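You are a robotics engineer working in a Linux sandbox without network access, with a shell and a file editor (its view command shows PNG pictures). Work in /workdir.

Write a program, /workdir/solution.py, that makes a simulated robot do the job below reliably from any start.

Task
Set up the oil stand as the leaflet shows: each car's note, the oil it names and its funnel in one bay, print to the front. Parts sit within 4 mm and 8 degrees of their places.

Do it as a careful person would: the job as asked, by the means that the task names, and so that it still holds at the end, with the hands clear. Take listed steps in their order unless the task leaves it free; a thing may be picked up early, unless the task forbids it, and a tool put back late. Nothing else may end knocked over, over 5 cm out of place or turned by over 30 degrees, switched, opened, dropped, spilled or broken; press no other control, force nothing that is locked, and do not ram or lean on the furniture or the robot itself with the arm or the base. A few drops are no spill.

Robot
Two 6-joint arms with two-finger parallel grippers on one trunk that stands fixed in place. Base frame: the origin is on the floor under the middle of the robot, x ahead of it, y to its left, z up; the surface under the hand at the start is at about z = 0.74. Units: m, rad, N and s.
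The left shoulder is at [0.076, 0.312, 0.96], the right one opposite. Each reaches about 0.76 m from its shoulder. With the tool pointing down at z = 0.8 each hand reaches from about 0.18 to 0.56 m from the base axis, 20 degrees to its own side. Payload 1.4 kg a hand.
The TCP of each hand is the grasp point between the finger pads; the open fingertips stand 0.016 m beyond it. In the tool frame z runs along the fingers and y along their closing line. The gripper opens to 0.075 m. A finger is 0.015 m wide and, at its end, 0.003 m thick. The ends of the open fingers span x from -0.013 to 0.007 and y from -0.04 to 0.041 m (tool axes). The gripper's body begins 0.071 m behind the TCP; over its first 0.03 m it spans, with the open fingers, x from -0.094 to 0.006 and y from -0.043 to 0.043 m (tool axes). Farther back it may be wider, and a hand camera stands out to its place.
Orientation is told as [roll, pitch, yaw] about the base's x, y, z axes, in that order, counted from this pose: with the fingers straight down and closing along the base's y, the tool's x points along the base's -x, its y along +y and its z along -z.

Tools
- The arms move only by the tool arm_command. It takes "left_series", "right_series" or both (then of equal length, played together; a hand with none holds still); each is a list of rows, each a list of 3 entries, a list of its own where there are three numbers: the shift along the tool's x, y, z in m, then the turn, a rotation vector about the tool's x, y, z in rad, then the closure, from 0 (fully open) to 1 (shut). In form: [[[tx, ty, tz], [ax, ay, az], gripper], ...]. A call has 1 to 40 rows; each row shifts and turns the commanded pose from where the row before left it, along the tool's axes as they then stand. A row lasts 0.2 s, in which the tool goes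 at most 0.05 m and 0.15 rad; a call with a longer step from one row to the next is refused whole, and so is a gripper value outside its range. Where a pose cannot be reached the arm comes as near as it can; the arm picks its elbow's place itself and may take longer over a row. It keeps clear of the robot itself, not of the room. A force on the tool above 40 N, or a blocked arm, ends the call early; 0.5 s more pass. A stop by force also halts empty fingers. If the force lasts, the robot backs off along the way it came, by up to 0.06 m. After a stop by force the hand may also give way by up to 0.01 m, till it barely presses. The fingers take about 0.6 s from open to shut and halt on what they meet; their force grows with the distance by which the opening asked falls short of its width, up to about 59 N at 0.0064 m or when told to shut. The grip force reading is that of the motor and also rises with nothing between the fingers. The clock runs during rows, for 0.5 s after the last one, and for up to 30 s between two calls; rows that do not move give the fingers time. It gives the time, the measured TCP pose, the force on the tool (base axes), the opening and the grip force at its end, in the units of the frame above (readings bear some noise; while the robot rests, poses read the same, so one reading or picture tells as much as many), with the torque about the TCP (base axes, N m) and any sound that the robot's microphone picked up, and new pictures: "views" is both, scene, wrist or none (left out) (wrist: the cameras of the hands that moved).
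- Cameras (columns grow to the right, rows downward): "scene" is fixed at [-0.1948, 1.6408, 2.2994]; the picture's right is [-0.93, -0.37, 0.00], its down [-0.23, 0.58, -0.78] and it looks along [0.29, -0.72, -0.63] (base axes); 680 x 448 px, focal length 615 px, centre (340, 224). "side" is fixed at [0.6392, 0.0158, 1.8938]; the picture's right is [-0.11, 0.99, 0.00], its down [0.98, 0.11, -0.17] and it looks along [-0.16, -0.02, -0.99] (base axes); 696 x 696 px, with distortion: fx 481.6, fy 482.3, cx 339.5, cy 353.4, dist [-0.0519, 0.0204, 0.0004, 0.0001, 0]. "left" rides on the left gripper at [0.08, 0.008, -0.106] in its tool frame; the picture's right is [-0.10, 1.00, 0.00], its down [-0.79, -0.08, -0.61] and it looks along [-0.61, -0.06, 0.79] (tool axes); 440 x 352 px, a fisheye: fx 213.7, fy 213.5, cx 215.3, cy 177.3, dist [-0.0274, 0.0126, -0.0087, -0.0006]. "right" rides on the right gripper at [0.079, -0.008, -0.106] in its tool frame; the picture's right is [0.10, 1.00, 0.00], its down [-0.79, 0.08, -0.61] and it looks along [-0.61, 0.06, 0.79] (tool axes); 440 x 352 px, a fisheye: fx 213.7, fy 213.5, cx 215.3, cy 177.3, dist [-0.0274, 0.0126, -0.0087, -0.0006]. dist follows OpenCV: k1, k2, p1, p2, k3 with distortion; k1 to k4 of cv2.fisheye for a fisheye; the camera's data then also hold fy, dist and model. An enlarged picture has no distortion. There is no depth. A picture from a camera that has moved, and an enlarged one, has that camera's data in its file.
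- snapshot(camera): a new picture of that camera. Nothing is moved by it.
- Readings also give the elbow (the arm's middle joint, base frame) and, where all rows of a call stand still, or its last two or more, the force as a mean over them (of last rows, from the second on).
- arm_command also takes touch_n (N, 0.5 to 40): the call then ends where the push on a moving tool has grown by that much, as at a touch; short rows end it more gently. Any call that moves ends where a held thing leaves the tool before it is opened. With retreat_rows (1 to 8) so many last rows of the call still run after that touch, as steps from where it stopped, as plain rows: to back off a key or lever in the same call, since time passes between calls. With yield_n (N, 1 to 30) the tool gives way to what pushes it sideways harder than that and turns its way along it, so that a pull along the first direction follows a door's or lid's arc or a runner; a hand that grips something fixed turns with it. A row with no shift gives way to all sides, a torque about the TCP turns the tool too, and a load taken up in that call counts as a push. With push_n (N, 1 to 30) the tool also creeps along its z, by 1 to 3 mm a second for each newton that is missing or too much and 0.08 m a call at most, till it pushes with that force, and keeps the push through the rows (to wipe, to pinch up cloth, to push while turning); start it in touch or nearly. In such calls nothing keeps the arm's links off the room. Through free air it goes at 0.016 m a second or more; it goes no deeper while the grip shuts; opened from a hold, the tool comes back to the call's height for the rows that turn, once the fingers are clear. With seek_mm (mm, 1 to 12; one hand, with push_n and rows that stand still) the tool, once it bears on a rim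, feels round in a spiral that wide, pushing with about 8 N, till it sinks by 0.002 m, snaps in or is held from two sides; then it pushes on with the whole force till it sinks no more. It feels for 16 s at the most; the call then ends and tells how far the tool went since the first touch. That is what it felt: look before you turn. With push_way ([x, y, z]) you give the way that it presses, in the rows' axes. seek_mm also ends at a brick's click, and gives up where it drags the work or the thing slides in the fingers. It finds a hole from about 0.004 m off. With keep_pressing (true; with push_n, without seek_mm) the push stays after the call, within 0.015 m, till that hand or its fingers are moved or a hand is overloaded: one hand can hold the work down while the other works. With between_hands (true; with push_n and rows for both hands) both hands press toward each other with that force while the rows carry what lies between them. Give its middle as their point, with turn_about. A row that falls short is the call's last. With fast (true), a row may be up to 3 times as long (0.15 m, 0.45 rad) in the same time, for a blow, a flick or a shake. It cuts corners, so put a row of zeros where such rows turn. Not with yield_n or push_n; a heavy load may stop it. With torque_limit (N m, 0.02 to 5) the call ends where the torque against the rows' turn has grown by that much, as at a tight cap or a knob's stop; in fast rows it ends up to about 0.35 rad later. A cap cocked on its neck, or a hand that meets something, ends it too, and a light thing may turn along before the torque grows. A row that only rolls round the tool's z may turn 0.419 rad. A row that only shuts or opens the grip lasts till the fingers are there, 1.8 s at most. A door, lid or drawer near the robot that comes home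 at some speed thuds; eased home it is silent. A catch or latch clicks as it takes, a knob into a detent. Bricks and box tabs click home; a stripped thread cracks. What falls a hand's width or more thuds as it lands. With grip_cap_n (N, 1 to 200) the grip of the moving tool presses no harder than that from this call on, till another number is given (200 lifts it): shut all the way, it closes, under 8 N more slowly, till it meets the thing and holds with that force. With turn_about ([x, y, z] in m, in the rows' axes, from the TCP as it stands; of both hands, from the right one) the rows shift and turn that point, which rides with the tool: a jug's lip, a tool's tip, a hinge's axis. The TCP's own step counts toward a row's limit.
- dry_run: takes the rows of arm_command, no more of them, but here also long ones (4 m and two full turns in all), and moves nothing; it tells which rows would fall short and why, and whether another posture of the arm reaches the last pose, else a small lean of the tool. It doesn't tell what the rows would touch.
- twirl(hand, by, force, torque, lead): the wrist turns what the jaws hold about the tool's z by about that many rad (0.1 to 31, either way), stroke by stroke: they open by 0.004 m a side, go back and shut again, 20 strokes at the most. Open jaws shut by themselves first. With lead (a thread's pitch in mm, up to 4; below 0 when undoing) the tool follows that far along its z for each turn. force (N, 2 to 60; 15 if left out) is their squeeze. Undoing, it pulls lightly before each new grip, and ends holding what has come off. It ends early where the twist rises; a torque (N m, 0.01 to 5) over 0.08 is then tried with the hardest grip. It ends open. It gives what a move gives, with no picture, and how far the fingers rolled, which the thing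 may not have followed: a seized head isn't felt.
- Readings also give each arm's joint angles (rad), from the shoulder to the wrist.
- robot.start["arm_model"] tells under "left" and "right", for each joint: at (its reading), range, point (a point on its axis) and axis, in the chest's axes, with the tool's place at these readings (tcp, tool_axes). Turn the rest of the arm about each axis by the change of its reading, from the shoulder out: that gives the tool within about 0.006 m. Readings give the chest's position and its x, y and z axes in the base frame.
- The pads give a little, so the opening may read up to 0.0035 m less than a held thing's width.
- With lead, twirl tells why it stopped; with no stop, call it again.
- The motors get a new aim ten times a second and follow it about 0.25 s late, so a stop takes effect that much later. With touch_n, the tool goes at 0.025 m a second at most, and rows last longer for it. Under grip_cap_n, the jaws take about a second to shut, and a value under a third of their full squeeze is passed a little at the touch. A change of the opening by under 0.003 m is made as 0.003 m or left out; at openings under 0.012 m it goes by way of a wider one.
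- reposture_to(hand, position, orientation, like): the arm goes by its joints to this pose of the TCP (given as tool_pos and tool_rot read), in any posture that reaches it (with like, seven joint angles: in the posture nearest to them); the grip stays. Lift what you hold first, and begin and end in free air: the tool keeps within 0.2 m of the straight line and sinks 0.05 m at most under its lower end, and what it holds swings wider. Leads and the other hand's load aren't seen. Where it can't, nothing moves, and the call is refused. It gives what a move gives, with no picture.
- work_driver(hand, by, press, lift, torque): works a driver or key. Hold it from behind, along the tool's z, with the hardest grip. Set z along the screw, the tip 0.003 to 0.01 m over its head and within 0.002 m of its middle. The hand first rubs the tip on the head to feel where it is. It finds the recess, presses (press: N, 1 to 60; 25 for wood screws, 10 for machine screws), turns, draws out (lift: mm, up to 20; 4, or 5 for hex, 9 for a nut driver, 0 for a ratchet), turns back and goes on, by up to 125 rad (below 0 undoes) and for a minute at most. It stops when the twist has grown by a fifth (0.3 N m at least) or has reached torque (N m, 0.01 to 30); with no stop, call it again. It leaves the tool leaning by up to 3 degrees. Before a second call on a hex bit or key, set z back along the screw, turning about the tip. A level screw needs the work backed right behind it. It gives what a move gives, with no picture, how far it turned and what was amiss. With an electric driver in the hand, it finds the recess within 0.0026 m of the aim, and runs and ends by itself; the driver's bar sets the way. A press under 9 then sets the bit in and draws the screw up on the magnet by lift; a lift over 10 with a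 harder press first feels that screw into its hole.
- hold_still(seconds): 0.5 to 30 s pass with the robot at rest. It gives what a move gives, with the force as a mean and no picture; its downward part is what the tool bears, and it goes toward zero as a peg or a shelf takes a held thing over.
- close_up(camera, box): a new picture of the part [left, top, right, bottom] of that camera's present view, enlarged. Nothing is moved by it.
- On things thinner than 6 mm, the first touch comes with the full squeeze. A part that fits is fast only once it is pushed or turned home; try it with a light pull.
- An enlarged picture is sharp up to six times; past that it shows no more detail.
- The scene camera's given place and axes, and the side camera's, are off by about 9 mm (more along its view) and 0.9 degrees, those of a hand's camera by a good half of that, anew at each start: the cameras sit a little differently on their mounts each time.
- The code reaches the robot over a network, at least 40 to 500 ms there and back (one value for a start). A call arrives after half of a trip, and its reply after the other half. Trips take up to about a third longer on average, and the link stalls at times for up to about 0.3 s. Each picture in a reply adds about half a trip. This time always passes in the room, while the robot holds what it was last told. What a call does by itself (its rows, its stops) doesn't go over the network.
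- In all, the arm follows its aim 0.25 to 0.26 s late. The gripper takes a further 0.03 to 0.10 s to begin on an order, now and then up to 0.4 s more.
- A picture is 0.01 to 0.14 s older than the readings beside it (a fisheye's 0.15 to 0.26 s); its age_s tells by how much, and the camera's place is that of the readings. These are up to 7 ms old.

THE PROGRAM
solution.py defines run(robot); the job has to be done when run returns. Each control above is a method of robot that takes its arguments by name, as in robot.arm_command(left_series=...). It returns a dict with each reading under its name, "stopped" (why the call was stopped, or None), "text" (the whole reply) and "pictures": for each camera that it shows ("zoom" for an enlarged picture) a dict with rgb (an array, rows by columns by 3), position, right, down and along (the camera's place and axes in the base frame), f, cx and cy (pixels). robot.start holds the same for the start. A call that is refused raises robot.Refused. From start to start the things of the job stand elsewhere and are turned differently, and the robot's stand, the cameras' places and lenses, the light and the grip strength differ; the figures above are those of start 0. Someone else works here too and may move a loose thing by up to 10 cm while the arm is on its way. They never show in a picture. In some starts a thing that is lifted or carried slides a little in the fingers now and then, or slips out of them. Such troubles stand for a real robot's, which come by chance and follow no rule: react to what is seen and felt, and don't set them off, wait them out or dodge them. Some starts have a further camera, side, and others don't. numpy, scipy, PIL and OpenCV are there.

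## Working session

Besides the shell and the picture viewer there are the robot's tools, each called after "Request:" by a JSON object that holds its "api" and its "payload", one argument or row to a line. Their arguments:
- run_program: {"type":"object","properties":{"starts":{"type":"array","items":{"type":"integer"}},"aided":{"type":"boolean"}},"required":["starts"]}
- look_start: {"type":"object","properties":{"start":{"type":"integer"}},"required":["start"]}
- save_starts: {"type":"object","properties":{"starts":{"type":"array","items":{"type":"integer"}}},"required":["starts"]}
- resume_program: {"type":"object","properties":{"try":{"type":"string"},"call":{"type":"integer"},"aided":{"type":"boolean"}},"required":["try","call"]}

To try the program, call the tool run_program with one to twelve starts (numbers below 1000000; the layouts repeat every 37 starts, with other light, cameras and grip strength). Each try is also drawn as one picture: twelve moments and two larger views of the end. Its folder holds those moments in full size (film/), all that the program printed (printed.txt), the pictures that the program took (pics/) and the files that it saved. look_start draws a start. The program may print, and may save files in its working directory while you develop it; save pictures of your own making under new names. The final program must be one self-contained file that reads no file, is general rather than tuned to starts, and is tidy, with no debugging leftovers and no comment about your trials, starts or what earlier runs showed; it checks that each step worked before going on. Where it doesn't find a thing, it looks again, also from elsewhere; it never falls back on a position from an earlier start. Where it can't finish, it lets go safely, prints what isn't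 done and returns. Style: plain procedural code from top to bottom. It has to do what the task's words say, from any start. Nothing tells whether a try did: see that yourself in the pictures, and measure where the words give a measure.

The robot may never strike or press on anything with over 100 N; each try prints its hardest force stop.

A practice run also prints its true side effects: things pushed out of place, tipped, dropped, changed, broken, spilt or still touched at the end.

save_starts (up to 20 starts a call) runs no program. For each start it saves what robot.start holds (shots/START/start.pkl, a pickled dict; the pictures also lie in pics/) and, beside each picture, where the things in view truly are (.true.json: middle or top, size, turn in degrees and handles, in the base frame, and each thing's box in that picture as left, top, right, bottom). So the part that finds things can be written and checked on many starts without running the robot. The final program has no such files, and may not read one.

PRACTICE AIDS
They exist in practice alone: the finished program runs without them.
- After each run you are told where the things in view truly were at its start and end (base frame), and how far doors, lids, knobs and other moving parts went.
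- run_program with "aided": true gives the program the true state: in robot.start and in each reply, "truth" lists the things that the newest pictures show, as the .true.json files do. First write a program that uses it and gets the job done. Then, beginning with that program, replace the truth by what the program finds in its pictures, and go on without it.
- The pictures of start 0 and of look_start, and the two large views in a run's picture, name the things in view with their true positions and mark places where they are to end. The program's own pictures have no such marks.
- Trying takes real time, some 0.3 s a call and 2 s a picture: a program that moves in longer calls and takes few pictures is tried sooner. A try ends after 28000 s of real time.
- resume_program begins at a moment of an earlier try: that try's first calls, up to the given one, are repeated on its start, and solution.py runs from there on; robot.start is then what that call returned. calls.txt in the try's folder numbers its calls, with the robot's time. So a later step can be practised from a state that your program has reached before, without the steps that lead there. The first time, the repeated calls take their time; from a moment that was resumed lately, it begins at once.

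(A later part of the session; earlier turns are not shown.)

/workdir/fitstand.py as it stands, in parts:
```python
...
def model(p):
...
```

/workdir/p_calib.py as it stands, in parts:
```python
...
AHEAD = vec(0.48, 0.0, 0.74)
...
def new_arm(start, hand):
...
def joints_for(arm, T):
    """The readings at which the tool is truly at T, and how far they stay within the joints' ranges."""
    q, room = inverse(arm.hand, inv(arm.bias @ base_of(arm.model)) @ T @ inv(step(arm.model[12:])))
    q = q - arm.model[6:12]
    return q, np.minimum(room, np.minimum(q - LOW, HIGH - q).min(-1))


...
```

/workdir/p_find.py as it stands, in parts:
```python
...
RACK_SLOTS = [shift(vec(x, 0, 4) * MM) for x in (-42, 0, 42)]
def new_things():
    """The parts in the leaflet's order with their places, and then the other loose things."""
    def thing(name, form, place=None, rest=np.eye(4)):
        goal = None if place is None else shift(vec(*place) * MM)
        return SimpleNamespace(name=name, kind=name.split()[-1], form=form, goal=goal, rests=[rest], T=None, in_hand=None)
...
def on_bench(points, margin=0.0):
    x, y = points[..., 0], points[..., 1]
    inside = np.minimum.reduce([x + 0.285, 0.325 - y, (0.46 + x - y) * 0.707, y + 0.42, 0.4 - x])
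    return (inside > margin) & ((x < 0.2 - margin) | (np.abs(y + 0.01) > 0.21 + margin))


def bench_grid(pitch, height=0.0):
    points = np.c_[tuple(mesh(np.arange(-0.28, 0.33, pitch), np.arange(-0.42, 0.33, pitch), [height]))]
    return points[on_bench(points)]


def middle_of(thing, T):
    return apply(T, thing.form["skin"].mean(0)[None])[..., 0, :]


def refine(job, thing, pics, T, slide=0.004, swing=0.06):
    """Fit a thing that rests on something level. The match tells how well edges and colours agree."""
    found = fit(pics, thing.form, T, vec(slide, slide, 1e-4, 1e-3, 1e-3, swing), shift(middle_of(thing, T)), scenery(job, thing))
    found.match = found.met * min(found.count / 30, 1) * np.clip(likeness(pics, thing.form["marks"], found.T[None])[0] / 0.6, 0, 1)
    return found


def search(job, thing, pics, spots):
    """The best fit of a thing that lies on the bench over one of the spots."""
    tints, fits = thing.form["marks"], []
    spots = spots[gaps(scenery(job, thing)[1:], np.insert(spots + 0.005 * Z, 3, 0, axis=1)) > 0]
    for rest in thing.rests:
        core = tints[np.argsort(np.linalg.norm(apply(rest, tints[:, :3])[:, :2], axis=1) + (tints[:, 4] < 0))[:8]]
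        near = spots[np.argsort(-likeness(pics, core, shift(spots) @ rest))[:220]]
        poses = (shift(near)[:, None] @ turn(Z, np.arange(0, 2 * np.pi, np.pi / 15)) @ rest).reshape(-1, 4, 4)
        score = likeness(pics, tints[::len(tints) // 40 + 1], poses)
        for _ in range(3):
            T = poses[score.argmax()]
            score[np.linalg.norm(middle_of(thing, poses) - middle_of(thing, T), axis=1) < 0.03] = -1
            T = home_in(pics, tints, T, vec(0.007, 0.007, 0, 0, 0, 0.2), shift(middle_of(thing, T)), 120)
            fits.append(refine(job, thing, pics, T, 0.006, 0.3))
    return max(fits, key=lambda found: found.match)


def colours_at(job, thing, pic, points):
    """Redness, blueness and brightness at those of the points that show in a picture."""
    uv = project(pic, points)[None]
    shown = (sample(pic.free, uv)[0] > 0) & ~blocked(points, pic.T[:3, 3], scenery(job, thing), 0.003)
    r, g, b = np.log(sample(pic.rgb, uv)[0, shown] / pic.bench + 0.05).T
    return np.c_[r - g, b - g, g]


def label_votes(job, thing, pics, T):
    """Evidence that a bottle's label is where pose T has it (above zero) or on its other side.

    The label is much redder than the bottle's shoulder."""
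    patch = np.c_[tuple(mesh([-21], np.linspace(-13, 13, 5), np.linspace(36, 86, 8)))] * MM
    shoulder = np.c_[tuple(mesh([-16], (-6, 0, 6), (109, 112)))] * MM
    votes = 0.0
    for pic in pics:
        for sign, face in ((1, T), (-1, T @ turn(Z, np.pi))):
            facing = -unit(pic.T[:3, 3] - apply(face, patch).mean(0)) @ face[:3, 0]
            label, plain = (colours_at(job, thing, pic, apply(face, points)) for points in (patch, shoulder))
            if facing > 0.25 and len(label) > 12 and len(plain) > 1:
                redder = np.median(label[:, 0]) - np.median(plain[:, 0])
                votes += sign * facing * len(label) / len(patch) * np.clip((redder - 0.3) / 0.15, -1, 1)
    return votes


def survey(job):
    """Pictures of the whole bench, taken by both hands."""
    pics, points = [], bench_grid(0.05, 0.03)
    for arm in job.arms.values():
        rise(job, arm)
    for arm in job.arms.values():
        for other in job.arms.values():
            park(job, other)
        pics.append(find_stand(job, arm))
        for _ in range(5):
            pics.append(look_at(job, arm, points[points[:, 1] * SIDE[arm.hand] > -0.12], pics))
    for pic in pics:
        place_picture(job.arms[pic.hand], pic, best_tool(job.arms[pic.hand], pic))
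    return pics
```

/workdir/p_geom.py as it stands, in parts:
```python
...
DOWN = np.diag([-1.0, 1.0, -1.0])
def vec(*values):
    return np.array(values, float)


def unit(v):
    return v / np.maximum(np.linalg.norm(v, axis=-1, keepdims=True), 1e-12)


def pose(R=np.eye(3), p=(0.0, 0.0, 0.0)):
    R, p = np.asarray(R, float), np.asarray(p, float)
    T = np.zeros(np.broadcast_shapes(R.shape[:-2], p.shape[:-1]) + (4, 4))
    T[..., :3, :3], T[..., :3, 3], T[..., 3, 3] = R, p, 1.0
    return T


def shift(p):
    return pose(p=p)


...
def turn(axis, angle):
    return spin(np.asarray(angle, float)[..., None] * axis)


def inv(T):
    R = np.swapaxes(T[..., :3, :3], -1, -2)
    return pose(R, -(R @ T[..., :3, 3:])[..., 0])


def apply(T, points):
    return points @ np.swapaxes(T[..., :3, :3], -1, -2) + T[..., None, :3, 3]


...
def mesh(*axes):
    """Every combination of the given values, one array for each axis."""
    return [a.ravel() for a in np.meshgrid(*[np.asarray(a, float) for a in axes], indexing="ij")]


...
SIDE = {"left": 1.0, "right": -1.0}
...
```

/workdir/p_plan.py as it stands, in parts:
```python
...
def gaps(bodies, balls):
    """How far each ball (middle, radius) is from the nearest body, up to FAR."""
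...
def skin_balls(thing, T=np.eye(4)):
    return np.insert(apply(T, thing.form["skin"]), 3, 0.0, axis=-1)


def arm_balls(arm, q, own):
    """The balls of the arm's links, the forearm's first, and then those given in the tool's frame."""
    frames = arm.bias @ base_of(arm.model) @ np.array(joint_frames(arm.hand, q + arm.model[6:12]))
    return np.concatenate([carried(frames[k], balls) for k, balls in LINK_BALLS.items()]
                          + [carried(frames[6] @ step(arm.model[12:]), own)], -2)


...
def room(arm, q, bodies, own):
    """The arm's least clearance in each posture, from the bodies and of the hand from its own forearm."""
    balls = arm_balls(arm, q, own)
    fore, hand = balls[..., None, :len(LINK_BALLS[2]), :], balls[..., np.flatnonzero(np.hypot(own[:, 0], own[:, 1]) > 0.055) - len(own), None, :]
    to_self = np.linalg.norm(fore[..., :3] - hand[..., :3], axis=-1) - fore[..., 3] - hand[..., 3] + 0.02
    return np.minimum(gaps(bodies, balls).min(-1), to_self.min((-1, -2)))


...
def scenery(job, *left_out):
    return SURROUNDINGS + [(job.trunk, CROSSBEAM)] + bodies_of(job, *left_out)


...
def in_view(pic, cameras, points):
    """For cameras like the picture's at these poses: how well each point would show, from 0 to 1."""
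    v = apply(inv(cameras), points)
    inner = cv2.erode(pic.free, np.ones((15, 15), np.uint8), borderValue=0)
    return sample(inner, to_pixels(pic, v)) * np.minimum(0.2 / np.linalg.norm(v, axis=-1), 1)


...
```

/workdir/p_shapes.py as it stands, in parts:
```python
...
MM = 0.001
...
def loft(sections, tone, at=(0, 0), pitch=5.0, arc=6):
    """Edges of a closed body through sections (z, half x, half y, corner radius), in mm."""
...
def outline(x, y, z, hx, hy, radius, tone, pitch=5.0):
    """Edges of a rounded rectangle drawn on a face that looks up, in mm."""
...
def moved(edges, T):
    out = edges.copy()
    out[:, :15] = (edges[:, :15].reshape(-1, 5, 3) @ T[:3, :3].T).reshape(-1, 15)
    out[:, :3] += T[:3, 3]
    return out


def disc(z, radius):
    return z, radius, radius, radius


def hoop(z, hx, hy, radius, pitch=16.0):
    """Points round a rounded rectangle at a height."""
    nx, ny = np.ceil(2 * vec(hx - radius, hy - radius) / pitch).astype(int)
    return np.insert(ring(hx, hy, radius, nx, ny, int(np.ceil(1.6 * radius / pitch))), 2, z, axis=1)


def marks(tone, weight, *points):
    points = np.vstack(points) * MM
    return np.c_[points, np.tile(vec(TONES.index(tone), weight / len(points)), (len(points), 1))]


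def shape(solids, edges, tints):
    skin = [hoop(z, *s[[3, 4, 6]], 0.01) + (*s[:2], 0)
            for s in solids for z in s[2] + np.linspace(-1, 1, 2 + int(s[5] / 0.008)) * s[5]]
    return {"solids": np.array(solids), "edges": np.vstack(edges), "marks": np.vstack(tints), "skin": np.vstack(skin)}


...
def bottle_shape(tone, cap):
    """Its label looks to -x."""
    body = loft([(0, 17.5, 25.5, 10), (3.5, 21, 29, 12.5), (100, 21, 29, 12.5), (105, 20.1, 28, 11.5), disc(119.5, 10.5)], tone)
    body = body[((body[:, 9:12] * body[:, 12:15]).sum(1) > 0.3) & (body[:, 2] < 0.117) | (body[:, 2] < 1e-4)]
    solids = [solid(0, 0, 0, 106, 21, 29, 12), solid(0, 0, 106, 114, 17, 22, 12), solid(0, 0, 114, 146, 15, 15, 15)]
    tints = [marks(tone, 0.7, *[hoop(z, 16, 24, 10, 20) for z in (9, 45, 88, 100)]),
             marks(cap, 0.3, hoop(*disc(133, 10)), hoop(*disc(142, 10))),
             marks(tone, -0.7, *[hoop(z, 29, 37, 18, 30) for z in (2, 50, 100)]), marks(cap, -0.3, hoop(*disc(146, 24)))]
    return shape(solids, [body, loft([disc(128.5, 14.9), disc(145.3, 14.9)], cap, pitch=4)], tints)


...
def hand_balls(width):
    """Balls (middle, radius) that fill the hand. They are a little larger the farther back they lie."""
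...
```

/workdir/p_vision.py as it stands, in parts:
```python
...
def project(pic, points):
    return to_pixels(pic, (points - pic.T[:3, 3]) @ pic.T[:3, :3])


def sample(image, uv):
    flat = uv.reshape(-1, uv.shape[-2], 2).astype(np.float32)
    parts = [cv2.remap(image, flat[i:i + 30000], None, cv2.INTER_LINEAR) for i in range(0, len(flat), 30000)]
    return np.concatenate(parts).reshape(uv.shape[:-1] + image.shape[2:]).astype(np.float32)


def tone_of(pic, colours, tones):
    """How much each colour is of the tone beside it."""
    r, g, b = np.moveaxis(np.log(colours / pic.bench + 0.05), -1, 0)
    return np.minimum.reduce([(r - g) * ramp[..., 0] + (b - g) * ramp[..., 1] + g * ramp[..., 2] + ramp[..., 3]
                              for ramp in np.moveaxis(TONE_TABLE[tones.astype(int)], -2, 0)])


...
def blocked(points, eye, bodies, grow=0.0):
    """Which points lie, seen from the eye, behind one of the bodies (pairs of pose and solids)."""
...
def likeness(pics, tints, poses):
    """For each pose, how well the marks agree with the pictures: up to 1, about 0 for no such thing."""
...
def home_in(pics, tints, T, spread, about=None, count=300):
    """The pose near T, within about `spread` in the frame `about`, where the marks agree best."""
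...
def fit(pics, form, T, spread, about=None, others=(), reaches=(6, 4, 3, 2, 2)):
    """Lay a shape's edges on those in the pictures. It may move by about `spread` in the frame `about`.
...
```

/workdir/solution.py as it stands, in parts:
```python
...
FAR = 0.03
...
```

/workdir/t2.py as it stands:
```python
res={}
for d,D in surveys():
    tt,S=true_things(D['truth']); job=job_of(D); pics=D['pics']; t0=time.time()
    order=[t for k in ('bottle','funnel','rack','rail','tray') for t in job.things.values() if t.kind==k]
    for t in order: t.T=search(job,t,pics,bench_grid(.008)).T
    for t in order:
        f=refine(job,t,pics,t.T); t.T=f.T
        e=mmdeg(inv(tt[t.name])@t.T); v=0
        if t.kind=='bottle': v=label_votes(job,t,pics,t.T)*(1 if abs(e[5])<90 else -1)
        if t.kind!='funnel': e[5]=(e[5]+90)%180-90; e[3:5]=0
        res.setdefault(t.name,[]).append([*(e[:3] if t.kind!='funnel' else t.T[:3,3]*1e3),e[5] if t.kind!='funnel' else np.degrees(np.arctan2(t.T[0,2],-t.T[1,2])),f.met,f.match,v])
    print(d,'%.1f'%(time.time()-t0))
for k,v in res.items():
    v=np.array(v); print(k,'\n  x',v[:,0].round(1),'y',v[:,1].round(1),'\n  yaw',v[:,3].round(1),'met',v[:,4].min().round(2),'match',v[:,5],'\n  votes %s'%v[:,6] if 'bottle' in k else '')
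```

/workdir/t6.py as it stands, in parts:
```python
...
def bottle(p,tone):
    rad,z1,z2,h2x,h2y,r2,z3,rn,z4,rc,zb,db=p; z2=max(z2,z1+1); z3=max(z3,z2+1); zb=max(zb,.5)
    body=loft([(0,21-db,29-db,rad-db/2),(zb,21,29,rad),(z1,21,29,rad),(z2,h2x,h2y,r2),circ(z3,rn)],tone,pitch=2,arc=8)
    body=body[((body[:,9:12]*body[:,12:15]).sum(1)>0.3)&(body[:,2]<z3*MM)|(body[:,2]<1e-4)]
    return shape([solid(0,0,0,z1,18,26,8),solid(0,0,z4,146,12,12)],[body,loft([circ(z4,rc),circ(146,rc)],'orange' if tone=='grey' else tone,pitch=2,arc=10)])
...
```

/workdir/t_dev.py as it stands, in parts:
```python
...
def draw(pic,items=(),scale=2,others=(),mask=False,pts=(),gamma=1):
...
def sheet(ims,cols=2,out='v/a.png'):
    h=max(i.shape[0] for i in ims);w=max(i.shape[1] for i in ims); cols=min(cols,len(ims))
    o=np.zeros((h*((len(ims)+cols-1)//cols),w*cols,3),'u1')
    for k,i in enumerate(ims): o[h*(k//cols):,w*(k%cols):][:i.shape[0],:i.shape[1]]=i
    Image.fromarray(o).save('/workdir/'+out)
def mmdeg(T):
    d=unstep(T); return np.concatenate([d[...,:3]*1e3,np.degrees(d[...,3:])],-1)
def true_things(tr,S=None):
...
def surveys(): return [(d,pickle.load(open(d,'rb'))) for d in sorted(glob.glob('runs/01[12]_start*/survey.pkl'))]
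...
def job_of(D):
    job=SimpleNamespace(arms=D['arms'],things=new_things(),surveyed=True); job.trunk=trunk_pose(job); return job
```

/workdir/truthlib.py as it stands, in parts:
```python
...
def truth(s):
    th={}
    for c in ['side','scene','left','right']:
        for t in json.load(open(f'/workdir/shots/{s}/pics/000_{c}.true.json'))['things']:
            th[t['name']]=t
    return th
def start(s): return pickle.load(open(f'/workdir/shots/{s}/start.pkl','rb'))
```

```bash
cd /workdir && python - <<'E'
s=open('p_shapes.py').read()
s=s.replace('''    tints = [marks(tone, 0.7, *[hoop(z, 16, 24, 10, 20) for z in (9, 45, 88, 100)]),
             marks(cap, 0.3, hoop(*disc(133, 10)), hoop(*disc(142, 10))),
             marks(tone, -0.7, *[hoop(z, 29, 37, 18, 30) for z in (2, 50, 100)]), marks(cap, -0.3, hoop(*disc(146, 24)))]
    return shape(solids, [body, loft([disc(128.5, 14.9), disc(145.3, 14.9)], cap, pitch=4)], tints)
''','''    tints = [marks(tone, 0.5, *[hoop(z, 16, 24, 10, 20) for z in (9, 22, 100)]),
             marks(cap, 0.5, hoop(*disc(133, 10)), hoop(*disc(142, 10))),
             marks(cap, -0.5, *[hoop(z, 29, 37, 18, 30) for z in (2, 50, 100)]), marks(cap, -0.5, hoop(*disc(146, 24)))]
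    shoulder = outline(0, 0, 105, 20.1, 28, 11.5, "light", 4)
    shoulder[:, 9:12] = shoulder[:, 6:9]
    label = moved(outline(61, 0, 21, 32, 19.5, 0, "brown"), turn(Y, -np.pi / 2))
    return shape(solids, [body, shoulder, label, loft([disc(128.5, 14.9), disc(145.3, 14.9)], cap, pitch=4)], tints)
''')
open('p_shapes.py','w').write(s)
s=open('p_find.py').read()
a=s.index('        for _ in range(3):\n            T = poses'); b=s.index('def survey')
s=s[:a]+'''        for _ in range(3):
            T = poses[score.argmax()]
            score[np.linalg.norm(middle_of(thing, poses) - middle_of(thing, T), axis=1) < 0.03] = -1
            T = home_in(pics, tints, T, vec(0.007, 0.007, 0, 0, 0, 0.2), shift(middle_of(thing, T)), 120)
            fits.append(refine(job, thing, pics, T, 0.006, 0.3))
            if fits[-1].match > 0.45:
                break
    best = max(fits, key=lambda found: found.match)
    if thing.kind == "bottle":
        best = max((refine(job, thing, pics, best.T @ turn(Z, k * np.pi / 3), 0.004, 0.4) for k in range(6)),
                   key=lambda found: found.met + 0.03 * np.clip(label_votes(job, thing, pics, found.T), -2, 2))
    return best


def shown_tone(job, thing, pic, points, tone):
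    """The tone at those of a thing's points that show in a picture."""
    uv = project(pic, points)[None]
    shown = (sample(pic.free, uv)[0] > 0) & ~blocked(points, pic.T[:3, 3], scenery(job, thing), 0.003)
    return tone_of(pic, sample(pic.rgb, uv)[0, shown], np.array(tone))


def label_votes(job, bottle, pics, T):
    """Evidence that a bottle's label is where the pose T has it (above zero) or on its other side."""
    patch, votes = np.c_[tuple(mesh([-21], np.linspace(-13, 13, 5), np.linspace(36, 86, 8)))] * MM, 0.0
    for pic in pics:
        for sign, face in ((1, T), (-1, T @ turn(Z, np.pi))):
            facing = -unit(pic.T[:3, 3] - apply(face, patch).mean(0)) @ face[:3, 0]
            bare = shown_tone(job, bottle, pic, apply(face, patch), bottle.form["marks"][0, 3])
            if facing > 0.25 and len(bare) > 12:
                votes += sign * facing * len(bare) / len(patch) * np.clip(1 - 2.5 * np.median(bare), -1, 1)
    return votes


'''+s[b:]
open('p_find.py','w').write(s)
E
sed -i "s/order=\[t for k in ('bottle','funnel','rack','rail','tray')/order=[t for k in ('bottle',)/" t2.py; ./mk t2.py | tail -n +9 | head -14
cat > t3.py <<'E'
ims=[]
for d,D in surveys():
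    tt,S=true_things(D['truth']); job=job_of(D); pics=D['pics']
    for k,T in tt.items(): job.things[k].T=T
    notes=[job.things[c+' note'] for c in ('blue','orange','green')]
    print(d,np.array([likeness(pics,n.form['marks'][n.form['marks'][:,4]>0],tt['note rack']@np.array(RACK_SLOTS)) for n in notes]).ravel())
    for n in notes:
        f=fit(pics,n.form,n.T,vec(.002,.002,.001,.01,.05,.03),others=scenery(job,n)); print('   ',n.name,'%.2f'%f.met,f.count,mmdeg(inv(n.T)@f.T))
    p=max(pics,key=lambda p:in_view(p,p.T,tt['orange note'][None,:3,3])[0]); u=project(p,tt['orange note'][None,:3,3]+.02*Z)[0]
    im=draw(p,[(n.form,n.T,(255,0,255)) for n in notes][:0],3); x,y=np.clip((u*3-200).astype(int),0,None); ims.append(im[y:y+400,x:x+400])
sheet(ims,5)
E
./mk t3.py | tail -20
```

```text
runs/012_start7/survey.pkl 10.2
grey bottle 
  x [-0.6 -0.3  0.9 -1.5 -0.4  0.7 -0.9 -0.4 -0.9] y [ 0.3  0.   1.  -0.1 -0.1  0.  -0.8 -0.5  0.4] 
  yaw [ 1.6 -0.6  2.1 -0.7  1.3 -1.1  0.1  1.1  1.3] met 0.51 match [0.65 0.66 0.53 0.47 0.64 0.53 0.7  0.69 0.71] 
  votes [4.82 3.54 4.47 4.29 4.49 4.79 3.24 2.18 5.38]
blue bottle 
  x [-1.3  0.1  0.4  0.3 -0.   0.1 -1.6 -1.3 -0.6] y [-1.2  0.4  0.2  0.7  0.2 -1.1  0.3 -0.3 -0.7] 
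  yaw [-0.8 -0.1  2.3  2.4 -0.9 -1.7 -0.5  0.2 -2.8] met 0.59 match [0.61 0.68 0.66 0.58 0.58 0.55 0.46 0.54 0.61] 
  votes [5.   2.66 5.03 4.37 4.12 3.21 1.8  2.51 2.9 ]
green bottle 
  x [ 0.7  0.2  0.1 -1.9 -0.4  1.   0.1  0.1  0.2] y [ 0.5  1.  -1.6 -1.9  0.4 -0.4  0.6  0.5  0.2] 
  yaw [-1.2 -0.3 -1.7 -0.4  0.9 -3.4 -2.2 -1.1  1. ] met 0.58 match [0.6  0.58 0.64 0.67 0.7  0.52 0.76 0.68 0.63] 
  votes [2.17 5.98 2.61 2.68 4.83 5.65 4.68 5.09 4.58]
red bottle 
runs/012_start24/survey.pkl [-0.12 -0.5  -0.49 -0.48  0.31 -0.48 -0.5  -0.5   0.13]
    blue note 0.51 502 [-0.87  0.67  0.42  0.11  3.21  0.46]
    orange note 0.63 506 [0.14 0.48 0.52 0.18 1.06 1.16]
    green note 0.62 437 [ 1.06 -0.15 -0.89  0.23 -2.23  0.39]
runs/012_start27/survey.pkl [-0.18 -0.49 -0.46 -0.5   0.08 -0.49 -0.49 -0.5   0.06]
    blue note 0.42 444 [ 0.57 -0.25  1.47 -0.52  0.01  0.68]
    orange note 0.63 445 [-0.08  0.69  2.27 -0.11  0.64  0.37]
    green note 0.54 414 [ 1.26  0.42 -0.58 -0.14 -2.33 -0.02]
runs/012_start3/survey.pkl [-0.1  -0.49 -0.47 -0.48  0.17 -0.48 -0.5  -0.5   0.1 ]
    blue note 0.44 466 [-0.38  0.35  2.85 -0.43  0.66  0.95]
    orange note 0.64 396 [ 0.43 -0.27  2.13 -0.21 -0.86  1.19]
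    green note 0.58 367 [-0.84  0.4  -1.3  -0.07  1.63 -0.43]
runs/012_start40/survey.pkl [-0.15 -0.49 -0.45 -0.5   0.12 -0.48 -0.5  -0.5   0.13]
    blue note 0.43 427 [ 0.73  1.08 -0.24 -0.4   0.97  0.82]
    orange note 0.65 459 [ 1.04  0.74  2.09 -0.14 -1.36  0.27]
    green note 0.59 420 [ 0.27  0.58 -0.76  0.06 -1.41 -0.06]
runs/012_start7/survey.pkl [-0.09 -0.49 -0.5  -0.47  0.24 -0.48 -0.5  -0.5   0.12]
    blue note 0.48 443 [-2.23 -0.07  0.78  0.13  4.85  0.9 ]
    orange note 0.66 499 [ 0.96  1.01  2.93  0.18 -0.94  0.75]
    green note 0.62 499 [ 1.19  0.77  0.16  0.03 -2.82 -0.18]
```

View /workdir/v/a.png

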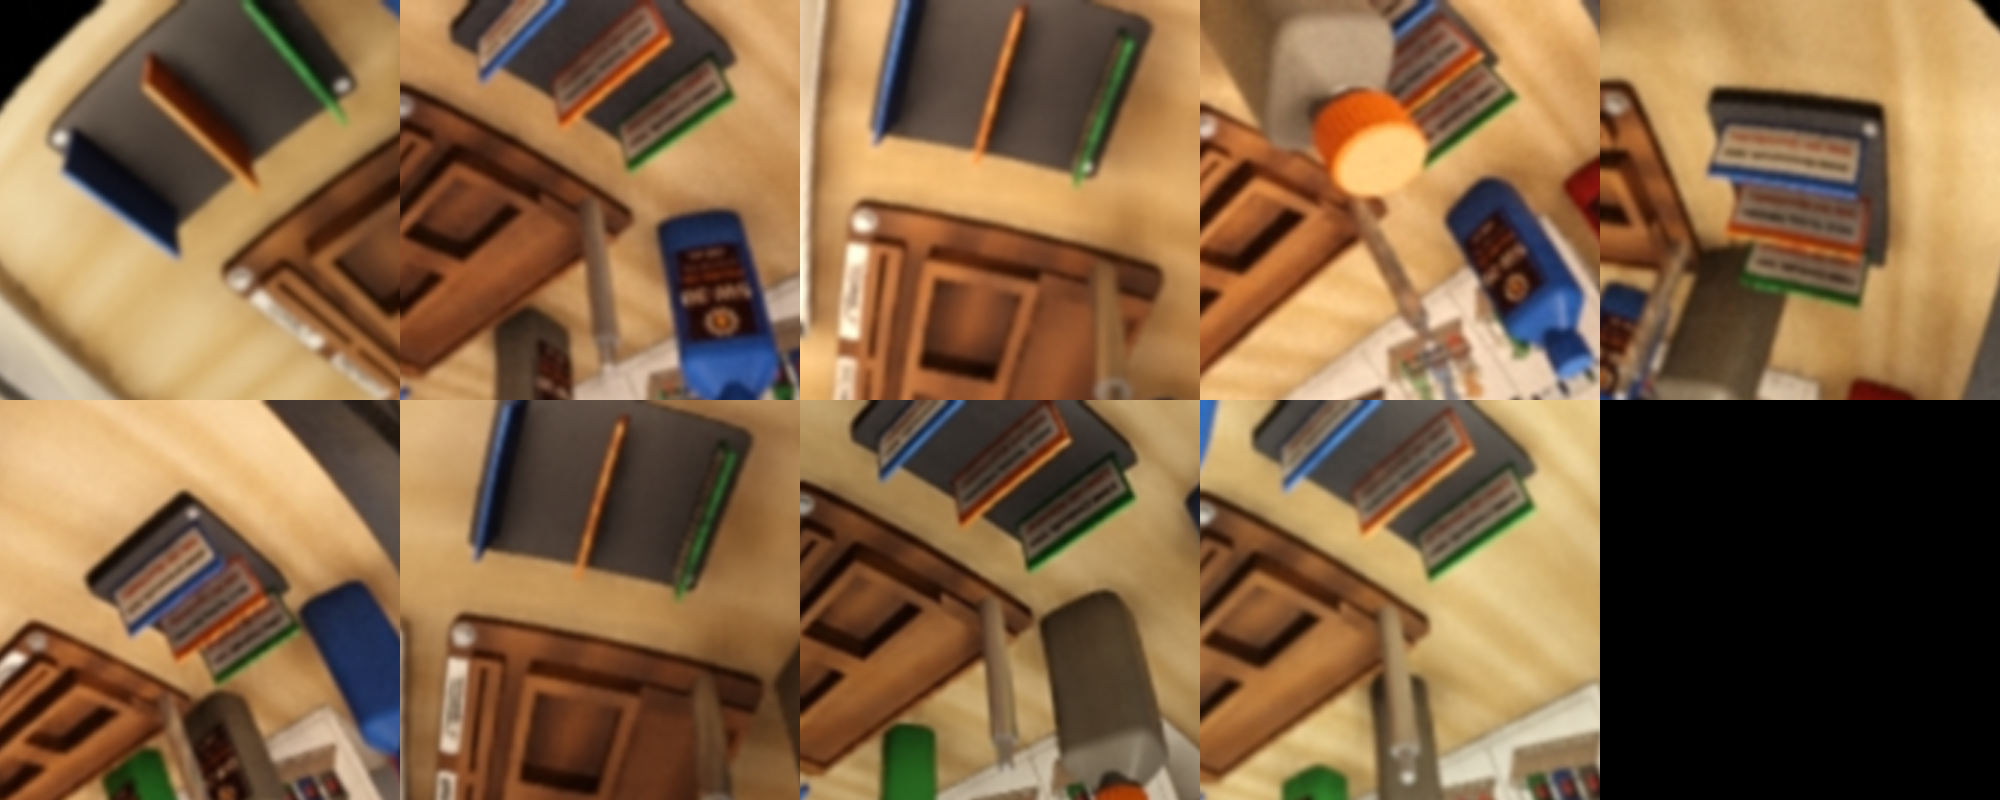

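```bash
cd /workdir && cat > p_grasp.py <<'E'


# ---------------------------------------------------------------- choosing grasps


def grasps(points, yaws, leans, pad):
    """Tool poses, closing level, that put a point of the pads on one of the given points; and a cost for each."""
    points = vec(*points) * MM
    index, yaw, lean = mesh(range(len(points)), np.radians(yaws), np.radians(leans))
    at = points[index.astype(int)]
    poses = shift(at) @ turn(Z, yaw) @ turn(Y, -lean) @ pose(DOWN) @ shift(-vec(*pad) * MM)
    return poses, 0.5 * lean ** 2 + 25 * np.linalg.norm(at - points[0], axis=1)


def side_grasps(tip_height, offsets, leans):
    """Grasps across a flat thing, with the lowest corner of the fingertips at a height."""
    poses, costs = grasps([(0, y, tip_height) for y in offsets], (-90, 90), leans, (1.2, 0, 16))
    return shift(0.0062 * np.abs(poses[:, 2, :1]) * Z) @ poses, costs


def handling(options, width, wide, release, force, entry):
    """How a kind of thing is held: its width in the fingers, their opening on the way to it and on letting
    go, their force, and how high it stands over its place just before it enters."""
    return SimpleNamespace(grasps=options[0], costs=options[1], width=width * MM, wide=wide * MM, release=release * MM,
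                           force=force, entry=entry * MM)


HANDLING = {
    "tray": handling(side_grasps(9, (0, -15, 15, -30, 30), range(-30, 56, 5)), 49, 64, 54, 25, 18),
    "rail": handling(side_grasps(2.5, (0, -15, 15, -30, 30), range(-30, 56, 5)), 40, 54, 50, 40, 17),
    "funnel": handling(grasps([(0, 0, 140.5)], range(0, 360, 10), range(-60, 76, 5), (-2, 0, 4)), 56, 73, 66, 15, 88),
    "bottle": handling(grasps([(0, 0, 137)], range(0, 360, 10), range(-16, 81, 8), (-0.5, 0, 7)), 30, 52, 42, 45, 18),
    "note": handling(side_grasps(36, (0, -10, 10), range(-30, 51, 5)), 2, 18, 8, 30, 11),
}
STAND_OFF, LIFT, NOTE_LEAN, EXTRA_MOVE = 0.045, 0.022, 0.115, 3.0


def setting_pose(thing):
    """Where a part is let go. A note leans forward then, so that the hand stays clear of the bottles."""
    return thing.goal @ turn(Y, -NOTE_LEAN) if thing.kind == "note" else thing.goal


def clear_height(thing, T):
    """How far up from T a thing is free of what it sits in."""
    seated = thing.kind == "note" or np.all(np.abs(middle_of(thing, T)[:2]) < (0.085, 0.135))
    return LIFT + HANDLING[thing.kind].entry * seated


def reach_costs(arm, thing, T, height):
    """Postures at each grasp, backed off from it and lifted, and their cost by the joints' ranges."""
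    tools = T[..., None, :, :] @ HANDLING[thing.kind].grasps
    q, slack = joints_for(arm, np.array([tools, tools @ shift(-STAND_OFF * Z), shift(height * Z) @ tools]))
    slack = slack.min(0)
    return q, np.where(slack > 0.035, 2.5 * np.exp(-np.maximum(slack, 0) / 0.12), np.inf)


def grasp_costs(job, thing, T, opening):
    """The cost of every grasp of a thing at T, for one hand after the other. It is infinite where there is no room."""
    kind, height, result = HANDLING[thing.kind], clear_height(thing, T), []
    bodies = scenery(job, thing)
    loose, tight = hand_balls(opening), hand_balls(kind.width)
    tips = loose[:, 2] > -0.025
    lifted = gaps(bodies, skin_balls(thing, shift(height * Z) @ T)).min() > 0.002
    for arm in job.arms.values():
        q, costs = reach_costs(arm, thing, T, height)
        ok, least = np.flatnonzero(np.isfinite(costs) & lifted), np.full(len(costs), FAR)
        costs[:] = costs if lifted else np.inf
        for way, own, weight, others in ((1, loose[~tips], 1, [(T, thing.form["solids"])]), (2, tight[~tips], 1, []), (1, loose[tips], 8, [])):
            for t in (0, 1, 0.5):
                least[ok] = np.minimum(least[ok], weight * room(arm, q[0, ok] * (1 - t) + q[way, ok] * t, bodies + others, own))
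                ok = ok[least[ok] > 0]
        result.append(costs + np.where(least > 0, 2.5 * np.exp(-np.maximum(least, 0) / 0.005), np.inf))
    return np.concatenate(result)


def free_stages(job, thing):
    """Poses in which a thing can be set down on the bench for a while."""
    spots = bench_grid(0.045)
    spots = spots[(spots[:, 0] < 0.12) & (spots[:, 1] > -0.3)]
    poses = (shift(spots)[:, None] @ turn(Z, np.arange(0, 2 * np.pi, np.pi / 6)) @ thing.rests[0]).reshape(-1, 4, 4)
    skin = skin_balls(thing, poses)[:, ::3]
    return poses[on_bench(skin, 0.015).all(1) & (gaps(scenery(job, thing)[1:], skin).min(1) > 0.02)]


def plan_move(job, thing, here, there, later=None):
    """The next move of a thing on its way to its place: arm, grasp and where to set it down, or None.

    `here` and `there` are the grasps' costs where it lies and at its place. If no grasp serves for both,
    it goes by way of one or two stops on the bench. With `later`, the job as it will be then, the
    thing is only brought to a stop from which it can go on later."""
    kind, arms = HANDLING[thing.kind], list(job.arms.values())
    own = np.tile(kind.costs, len(arms))

    def move(k, target):
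        return arms[k // len(kind.grasps)], kind.grasps[k % len(kind.grasps)], target

    direct = here + own + there + (np.inf if later else 0)
    if direct.min() < EXTRA_MOVE + 1.5:
        return move(direct.argmin(), setting_pose(thing))
    stages = free_stages(job, thing)
    if len(stages) and np.isfinite(here.min() + there.min()):
        via = np.hstack([reach_costs(arm, thing, stages, LIFT)[1] for arm in arms])
        via += 1.5 * np.linalg.norm(stages[:, :2, 3] - (-0.17, 0), axis=1)[:, None]
        checked = set()
        for _ in range(60):
            last = EXTRA_MOVE + (via + own + there).min(1)
            onward = via + last[:, None]
            earlier = EXTRA_MOVE + (via + own + onward.min(0)).min(1)
            total = here + own + via + np.minimum(last, earlier)[:, None]
            first, k = np.unravel_index(total.argmin(), total.shape)
            if total.min() >= direct.min():
                break
            second = first if last[first] <= earlier[first] else onward[:, (via[first] + own + onward.min(0)).argmin()].argmin()
            if checked >= {first, second}:
                return move(k, stages[first])
            for stage in {first, second} - checked:
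                for scene in filter(None, (job, later)):
                    via[stage] = np.maximum(via[stage], grasp_costs(scene, thing, stages[stage], kind.wide))
                checked.add(stage)
    return move(direct.argmin(), setting_pose(thing)) if np.isfinite(direct.min()) else None
E
sed -i 's/p_find.py p_job.py/p_find.py p_grasp.py p_job.py/' mk
cat >> t_dev.py <<'E'
def ideal(s):
    import truthlib
    tt,S=true_things(truthlib.truth(s)); st=truthlib.start(s)
    job=SimpleNamespace(arms={h:new_arm(st,h) for h in SIDE},things=new_things(),surveyed=True,trunk=shift(-S))
    for a in job.arms.values(): a.model[:3]=AHEAD-S
    for k,T in tt.items(): job.things[k].T=T
    if len(tt)<13: print('missing',set(job.things)-set(tt))
    return job,S
def gdesc(thing,G):
    return 'yaw %.0f lean %.0f y %.0f'%(np.degrees(np.arctan2(-G[0,1],G[1,1])),np.degrees(np.arcsin(-G[2,0])),apply(G,vec(0,0,.016)[None])[0,1]*1e3)
E
cat > t2.py <<'E'
for s in map(int,sys.argv[1:]):
    job,S=ideal(s); print('==',s,S)
    for t in job.things.values():
        if t.goal is None: continue
        K=HANDLING[t.kind]; t0=time.time()
        here=grasp_costs(job,t,t.T,K.wide); there=grasp_costs(job,t,setting_pose(t),K.release); tot=here+there+np.tile(K.costs,2); k=tot.argmin(); n=len(K.costs)
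        print('%-14s here %.1f/%.1f there %.1f/%.1f direct %.1f'%(t.name,here[:n].min(),here[n:].min(),there[:n].min(),there[n:].min(),tot.min()),'LR'[k//n],gdesc(t,K.grasps[k%n]),'%.1fs'%(time.time()-t0))
        t.T=t.goal
E
./mk t2.py 0 1 2 3
```

```text
== 0 [0.54 0.   0.74]Traceback (most recent call last):
  File "/workdir/t_run_3478.py", line 1199, in <module>
    here=grasp_costs(job,t,t.T,K.wide); there=grasp_costs(job,t,setting_pose(t),K.release); tot=here+there+np.tile(K.costs,2); k=tot.argmin(); n=len(K.costs)
  File "/workdir/t_run_3478.py", line 1080, in grasp_costs
    least[ok] = np.minimum(least[ok], weight * room(arm, q[0, ok] * (1 - t) + q[way, ok] * t, bodies + others, own))
                                               ~~~~^^^^^^^^^^^^^^^^^^^^^^^^^^^^^^^^^^^^^^^^^^^^^^^^^^^^^^^^^^^^^^^^
  File "/workdir/t_run_3478.py", line 690, in room
    return np.minimum(gaps(bodies, balls).min(-1), to_self.min((-1, -2)))
                                                   ~~~~~~~~~~~^^^^^^^^^^
    return umr_minimum(a, axis, None, out, keepdims, initial, where)
ValueError: zero-size array to reduction operation minimum which has no identity
```

```bash
cd /workdir && sed -i 's/to_self.min((-1, -2)))/to_self.min((-1, -2), initial=FAR))/' p_plan.py && ./mk t2.py 0 1 3
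```

```text
== 0 [0.54 0.   0.74]
drip tray      here 0.0/0.0 there inf/inf direct inf L yaw -90 lean -30 y -1 0.2s
funnel rail    here 0.0/0.0 there inf/inf direct inf L yaw -90 lean -30 y -1 0.2s
orange funnel  here inf/0.2 there 0.1/0.1 direct inf L yaw -0 lean -60 y 0 0.2s
blue funnel    here inf/0.3 there 0.2/0.1 direct inf L yaw -0 lean -60 y 0 0.2s
green funnel   here inf/1.7 there 0.3/0.1 direct inf L yaw -0 lean -60 y 0 0.2s
grey bottle    here inf/inf there 0.0/0.0 direct inf L yaw -0 lean -16 y 0 0.2s
blue bottle    here 0.0/1.1 there 0.0/0.0 direct inf L yaw -0 lean -16 y 0 0.3s
green bottle   here inf/0.1 there 0.0/0.0 direct 1.2 R yaw 70 lean 80 y 8 0.2s
orange note    here 0.0/inf there 0.5/1.4 direct 1.0 L yaw 90 lean -20 y 11 0.2s
blue note      here 0.0/inf there 1.5/1.5 direct 1.7 L yaw -90 lean 35 y -1 0.2s
green note     here 0.2/inf there 1.4/0.1 direct 2.7 L yaw -90 lean 35 y -1 0.2s
== 1 [0.44 0.05 0.74]
drip tray      here 0.0/0.0 there inf/inf direct inf L yaw -90 lean -30 y -1 0.3s
funnel rail    here inf/inf there 0.0/0.0 direct inf L yaw -90 lean -30 y -1 0.2s
orange funnel  here inf/0.1 there 0.0/0.1 direct 5.3 R yaw 70 lean 70 y 10 0.3s
blue funnel    here inf/0.2 there 0.1/0.1 direct 1.1 R yaw 90 lean 55 y 9 0.3s
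green funnel   here inf/0.5 there 0.1/0.1 direct inf L yaw -0 lean -60 y 0 0.3s
grey bottle    here 0.4/inf there 0.0/0.0 direct 5.5 L yaw 70 lean 32 y 4 0.3s
blue bottle    here 0.0/inf there 0.0/0.0 direct 0.2 L yaw -0 lean 24 y 0 0.4s
green bottle   here inf/0.0 there 0.0/0.0 direct 0.2 R yaw -0 lean 32 y 0 0.4s
orange note    here 0.0/inf there 0.4/1.4 direct 0.7 L yaw 90 lean -20 y 11 0.2s
blue note      here 0.0/1.8 there 1.5/1.4 direct 2.0 L yaw -90 lean 35 y -1 0.2s
green note     here 0.0/inf there 0.9/0.1 direct 2.7 L yaw -90 lean 30 y -1 0.2s
== 3 [0.44 0.1  0.74]
drip tray      here 0.0/0.0 there 1.7/inf direct inf L yaw -90 lean -30 y -1 0.2s
funnel rail    here inf/inf there 0.1/0.1 direct inf L yaw -90 lean -30 y -1 0.1s
orange funnel  here inf/0.1 there 0.0/0.1 direct 5.1 R yaw 70 lean 70 y 10 0.3s
blue funnel    here inf/0.1 there 0.1/0.1 direct 1.4 R yaw 80 lean 55 y 9 0.3s
green funnel   here inf/0.5 there 0.1/0.1 direct inf L yaw -0 lean -60 y 0 0.3s
grey bottle    here 0.0/inf there 0.0/0.0 direct inf L yaw -0 lean -16 y 0 0.3s
blue bottle    here 0.0/inf there 0.0/0.0 direct 0.4 L yaw 40 lean 32 y 3 0.4s
green bottle   here 0.7/1.8 there 0.0/0.0 direct inf L yaw -0 lean -16 y 0 0.3s
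orange note    here 0.0/inf there 0.2/1.4 direct 0.6 L yaw 90 lean -20 y 1 0.2s
blue note      here 0.0/inf there 1.5/1.4 direct 2.8 L yaw -90 lean 30 y 9 0.2s
green note     here 0.0/inf there 0.5/0.1 direct 2.9 L yaw -90 lean 30 y -1 0.2s
```

```bash
cd /workdir && cat >> t_dev.py <<'E'
def why(job,t,T,opening,sel=None):
    K=HANDLING[t.kind]; names=['bench','rig','shelf','leaf','leaf0','leaf2','leaf20','stand','beam']+[o.name for o in job.things.values() if o.T is not None and o is not t]
    for arm in job.arms.values():
        tools=T@K.grasps; h=clear_height(t,T)
        q,sl=joints_for(arm,np.array([tools,tools@shift(-STAND_OFF*Z),shift(h*Z)@tools]))
        for k in range(len(tools)):
            if sel and not sel(K.grasps[k],k): continue
            if sl[:,k].min()<-.15: continue
            b=arm_balls(arm,q[:,k],hand_balls(opening)); g=np.array([gaps([B],b) for B in scenery(job,t)]); tip=np.r_[np.zeros(13,bool),hand_balls(opening)[:,2]>-.025]
            out=''
            for m in (tip,~tip):
                gg=np.where(m,g,1); i=np.unravel_index(gg.argmin(),gg.shape); out+=' | %.1f %s w%d %s'%(gg.min()*1e3,names[i[0]],i[1],i[2] if i[2]<13 else (hand_balls(opening)[i[2]-13]*1e3).round())
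            print(arm.hand[0],gdesc(t,K.grasps[k]),'slack',sl[:,k],np.degrees(q[0,k]).round(),out)
E
cat > t3.py <<'E'
sel=lambda G,k: k<36 and k%2==0
job,S=ideal(0); t=job.things['drip tray']; why(job,t,t.goal,.054,sel); t=job.things['funnel rail'];print(); why(job,t,t.goal,.05,sel)
job,S=ideal(1); t=job.things['drip tray']; print(); why(job,t,t.goal,.054,lambda G,k: k<36 and k%4==0)
E
./mk t3.py
```

```text
l yaw -90 lean 50 y -1 slack [0.23 0.32 0.11] [-20.  79.  30.  49. -46. -61.]  | -0.5 stand w0 [  5. -29.   5.   3.] | -27.4 stand w0 [  28.    0. -120.   22.]
l yaw 90 lean -30 y 1 slack [-0.08 -0.06 -0.1 ] [-18.  89.  14.  67. -28. 110.]  | -3.1 stand w0 [-10.  29.   5.   3.] | -29.5 stand w0 [ -44.    0. -135.   36.]
r yaw -90 lean -30 y -1 slack [-0.08 -0.06 -0.1 ] [  18.   89.   14.   67.   28. -110.]  | -3.1 stand w0 [-10. -29.   5.   3.] | -29.5 stand w0 [ -44.    0. -135.   36.]
r yaw 90 lean 50 y 1 slack [0.23 0.32 0.11] [20. 79. 30. 49. 46. 61.]  | -0.5 stand w0 [ 5. 29.  5.  3.] | -27.4 stand w0 [  28.    0. -120.   22.]


l yaw -90 lean 10 y -1 slack [0.57 0.45 0.45] [-32.  61.  59.  55.  -8. -58.]  | -2.0 grey bottle w0 [-22.  32. -21.   7.] | -18.2 grey bottle w0 [-24.  40. -56.  17.]
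l yaw -90 lean 30 y -1 slack [0.9  0.79 0.79] [-25.  51.  79.  36. -27. -62.]  | -0.7 grey bottle w0 [-30.  32. -21.   7.] | -26.0 stand w0 [  82.    0. -112.   30.]
l yaw -90 lean 50 y -1 slack [0.71 0.69 0.71] [-18.  49.  91.  20. -47. -63.]  | -0.5 stand w0 [  5. -29.   5.   3.] | -27.4 stand w0 [  28.    0. -120.   22.]
l yaw 90 lean -20 y 1 slack [0.14 0.17 0.14] [-19.  51.  84.  38. -19. 110.]  | -0.6 stand w0 [-10.  29.   5.   3.] | -13.0 stand w1 [-82.  11. -78.  20.]
l yaw 90 lean -0 y 1 slack [0.04 0.04 0.04] [-26.  56.  70.  54.  -0. 116.]  | 0.6 stand w0 [-7. 29. 10.  2.] | -14.0 grey bottle w0 [ -6. -40. -56.  17.]
r yaw -90 lean -30 y -1 slack [-0.05 -0.   -0.05] [  27.   58.   77.   30.   26. -121.]  | -2.0 grey bottle w2 [  2.  32. -21.   7.] | -29.2 stand w0 [ -44.    0. -135.   36.]
r yaw -90 lean -10 y -1 slack [-0.09 -0.08 -0.09] [  33.   64.   57.   54.    8. -123.]  | -1.6 grey bottle w1 [ -6.  32. -21.   7.] | -18.8 grey bottle w0 [ -6.  40. -56.  17.]
r yaw 90 lean 20 y 1 slack [0.35 0.38 0.2 ] [38. 72. 37. 59. 16. 50.]  | -1.7 grey bottle w1 [ -6. -32. -21.   7.] | -30.7 stand w0 [  82.    0. -112.   30.]
r yaw 90 lean 40 y 1 slack [0.94 0.93 0.89] [32. 57. 71. 28. 33. 51.]  | -2.0 grey bottle w0 [ -6. -32. -21.   7.] | -24.1 stand w0 [  55.    0. -122.   24.]
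```

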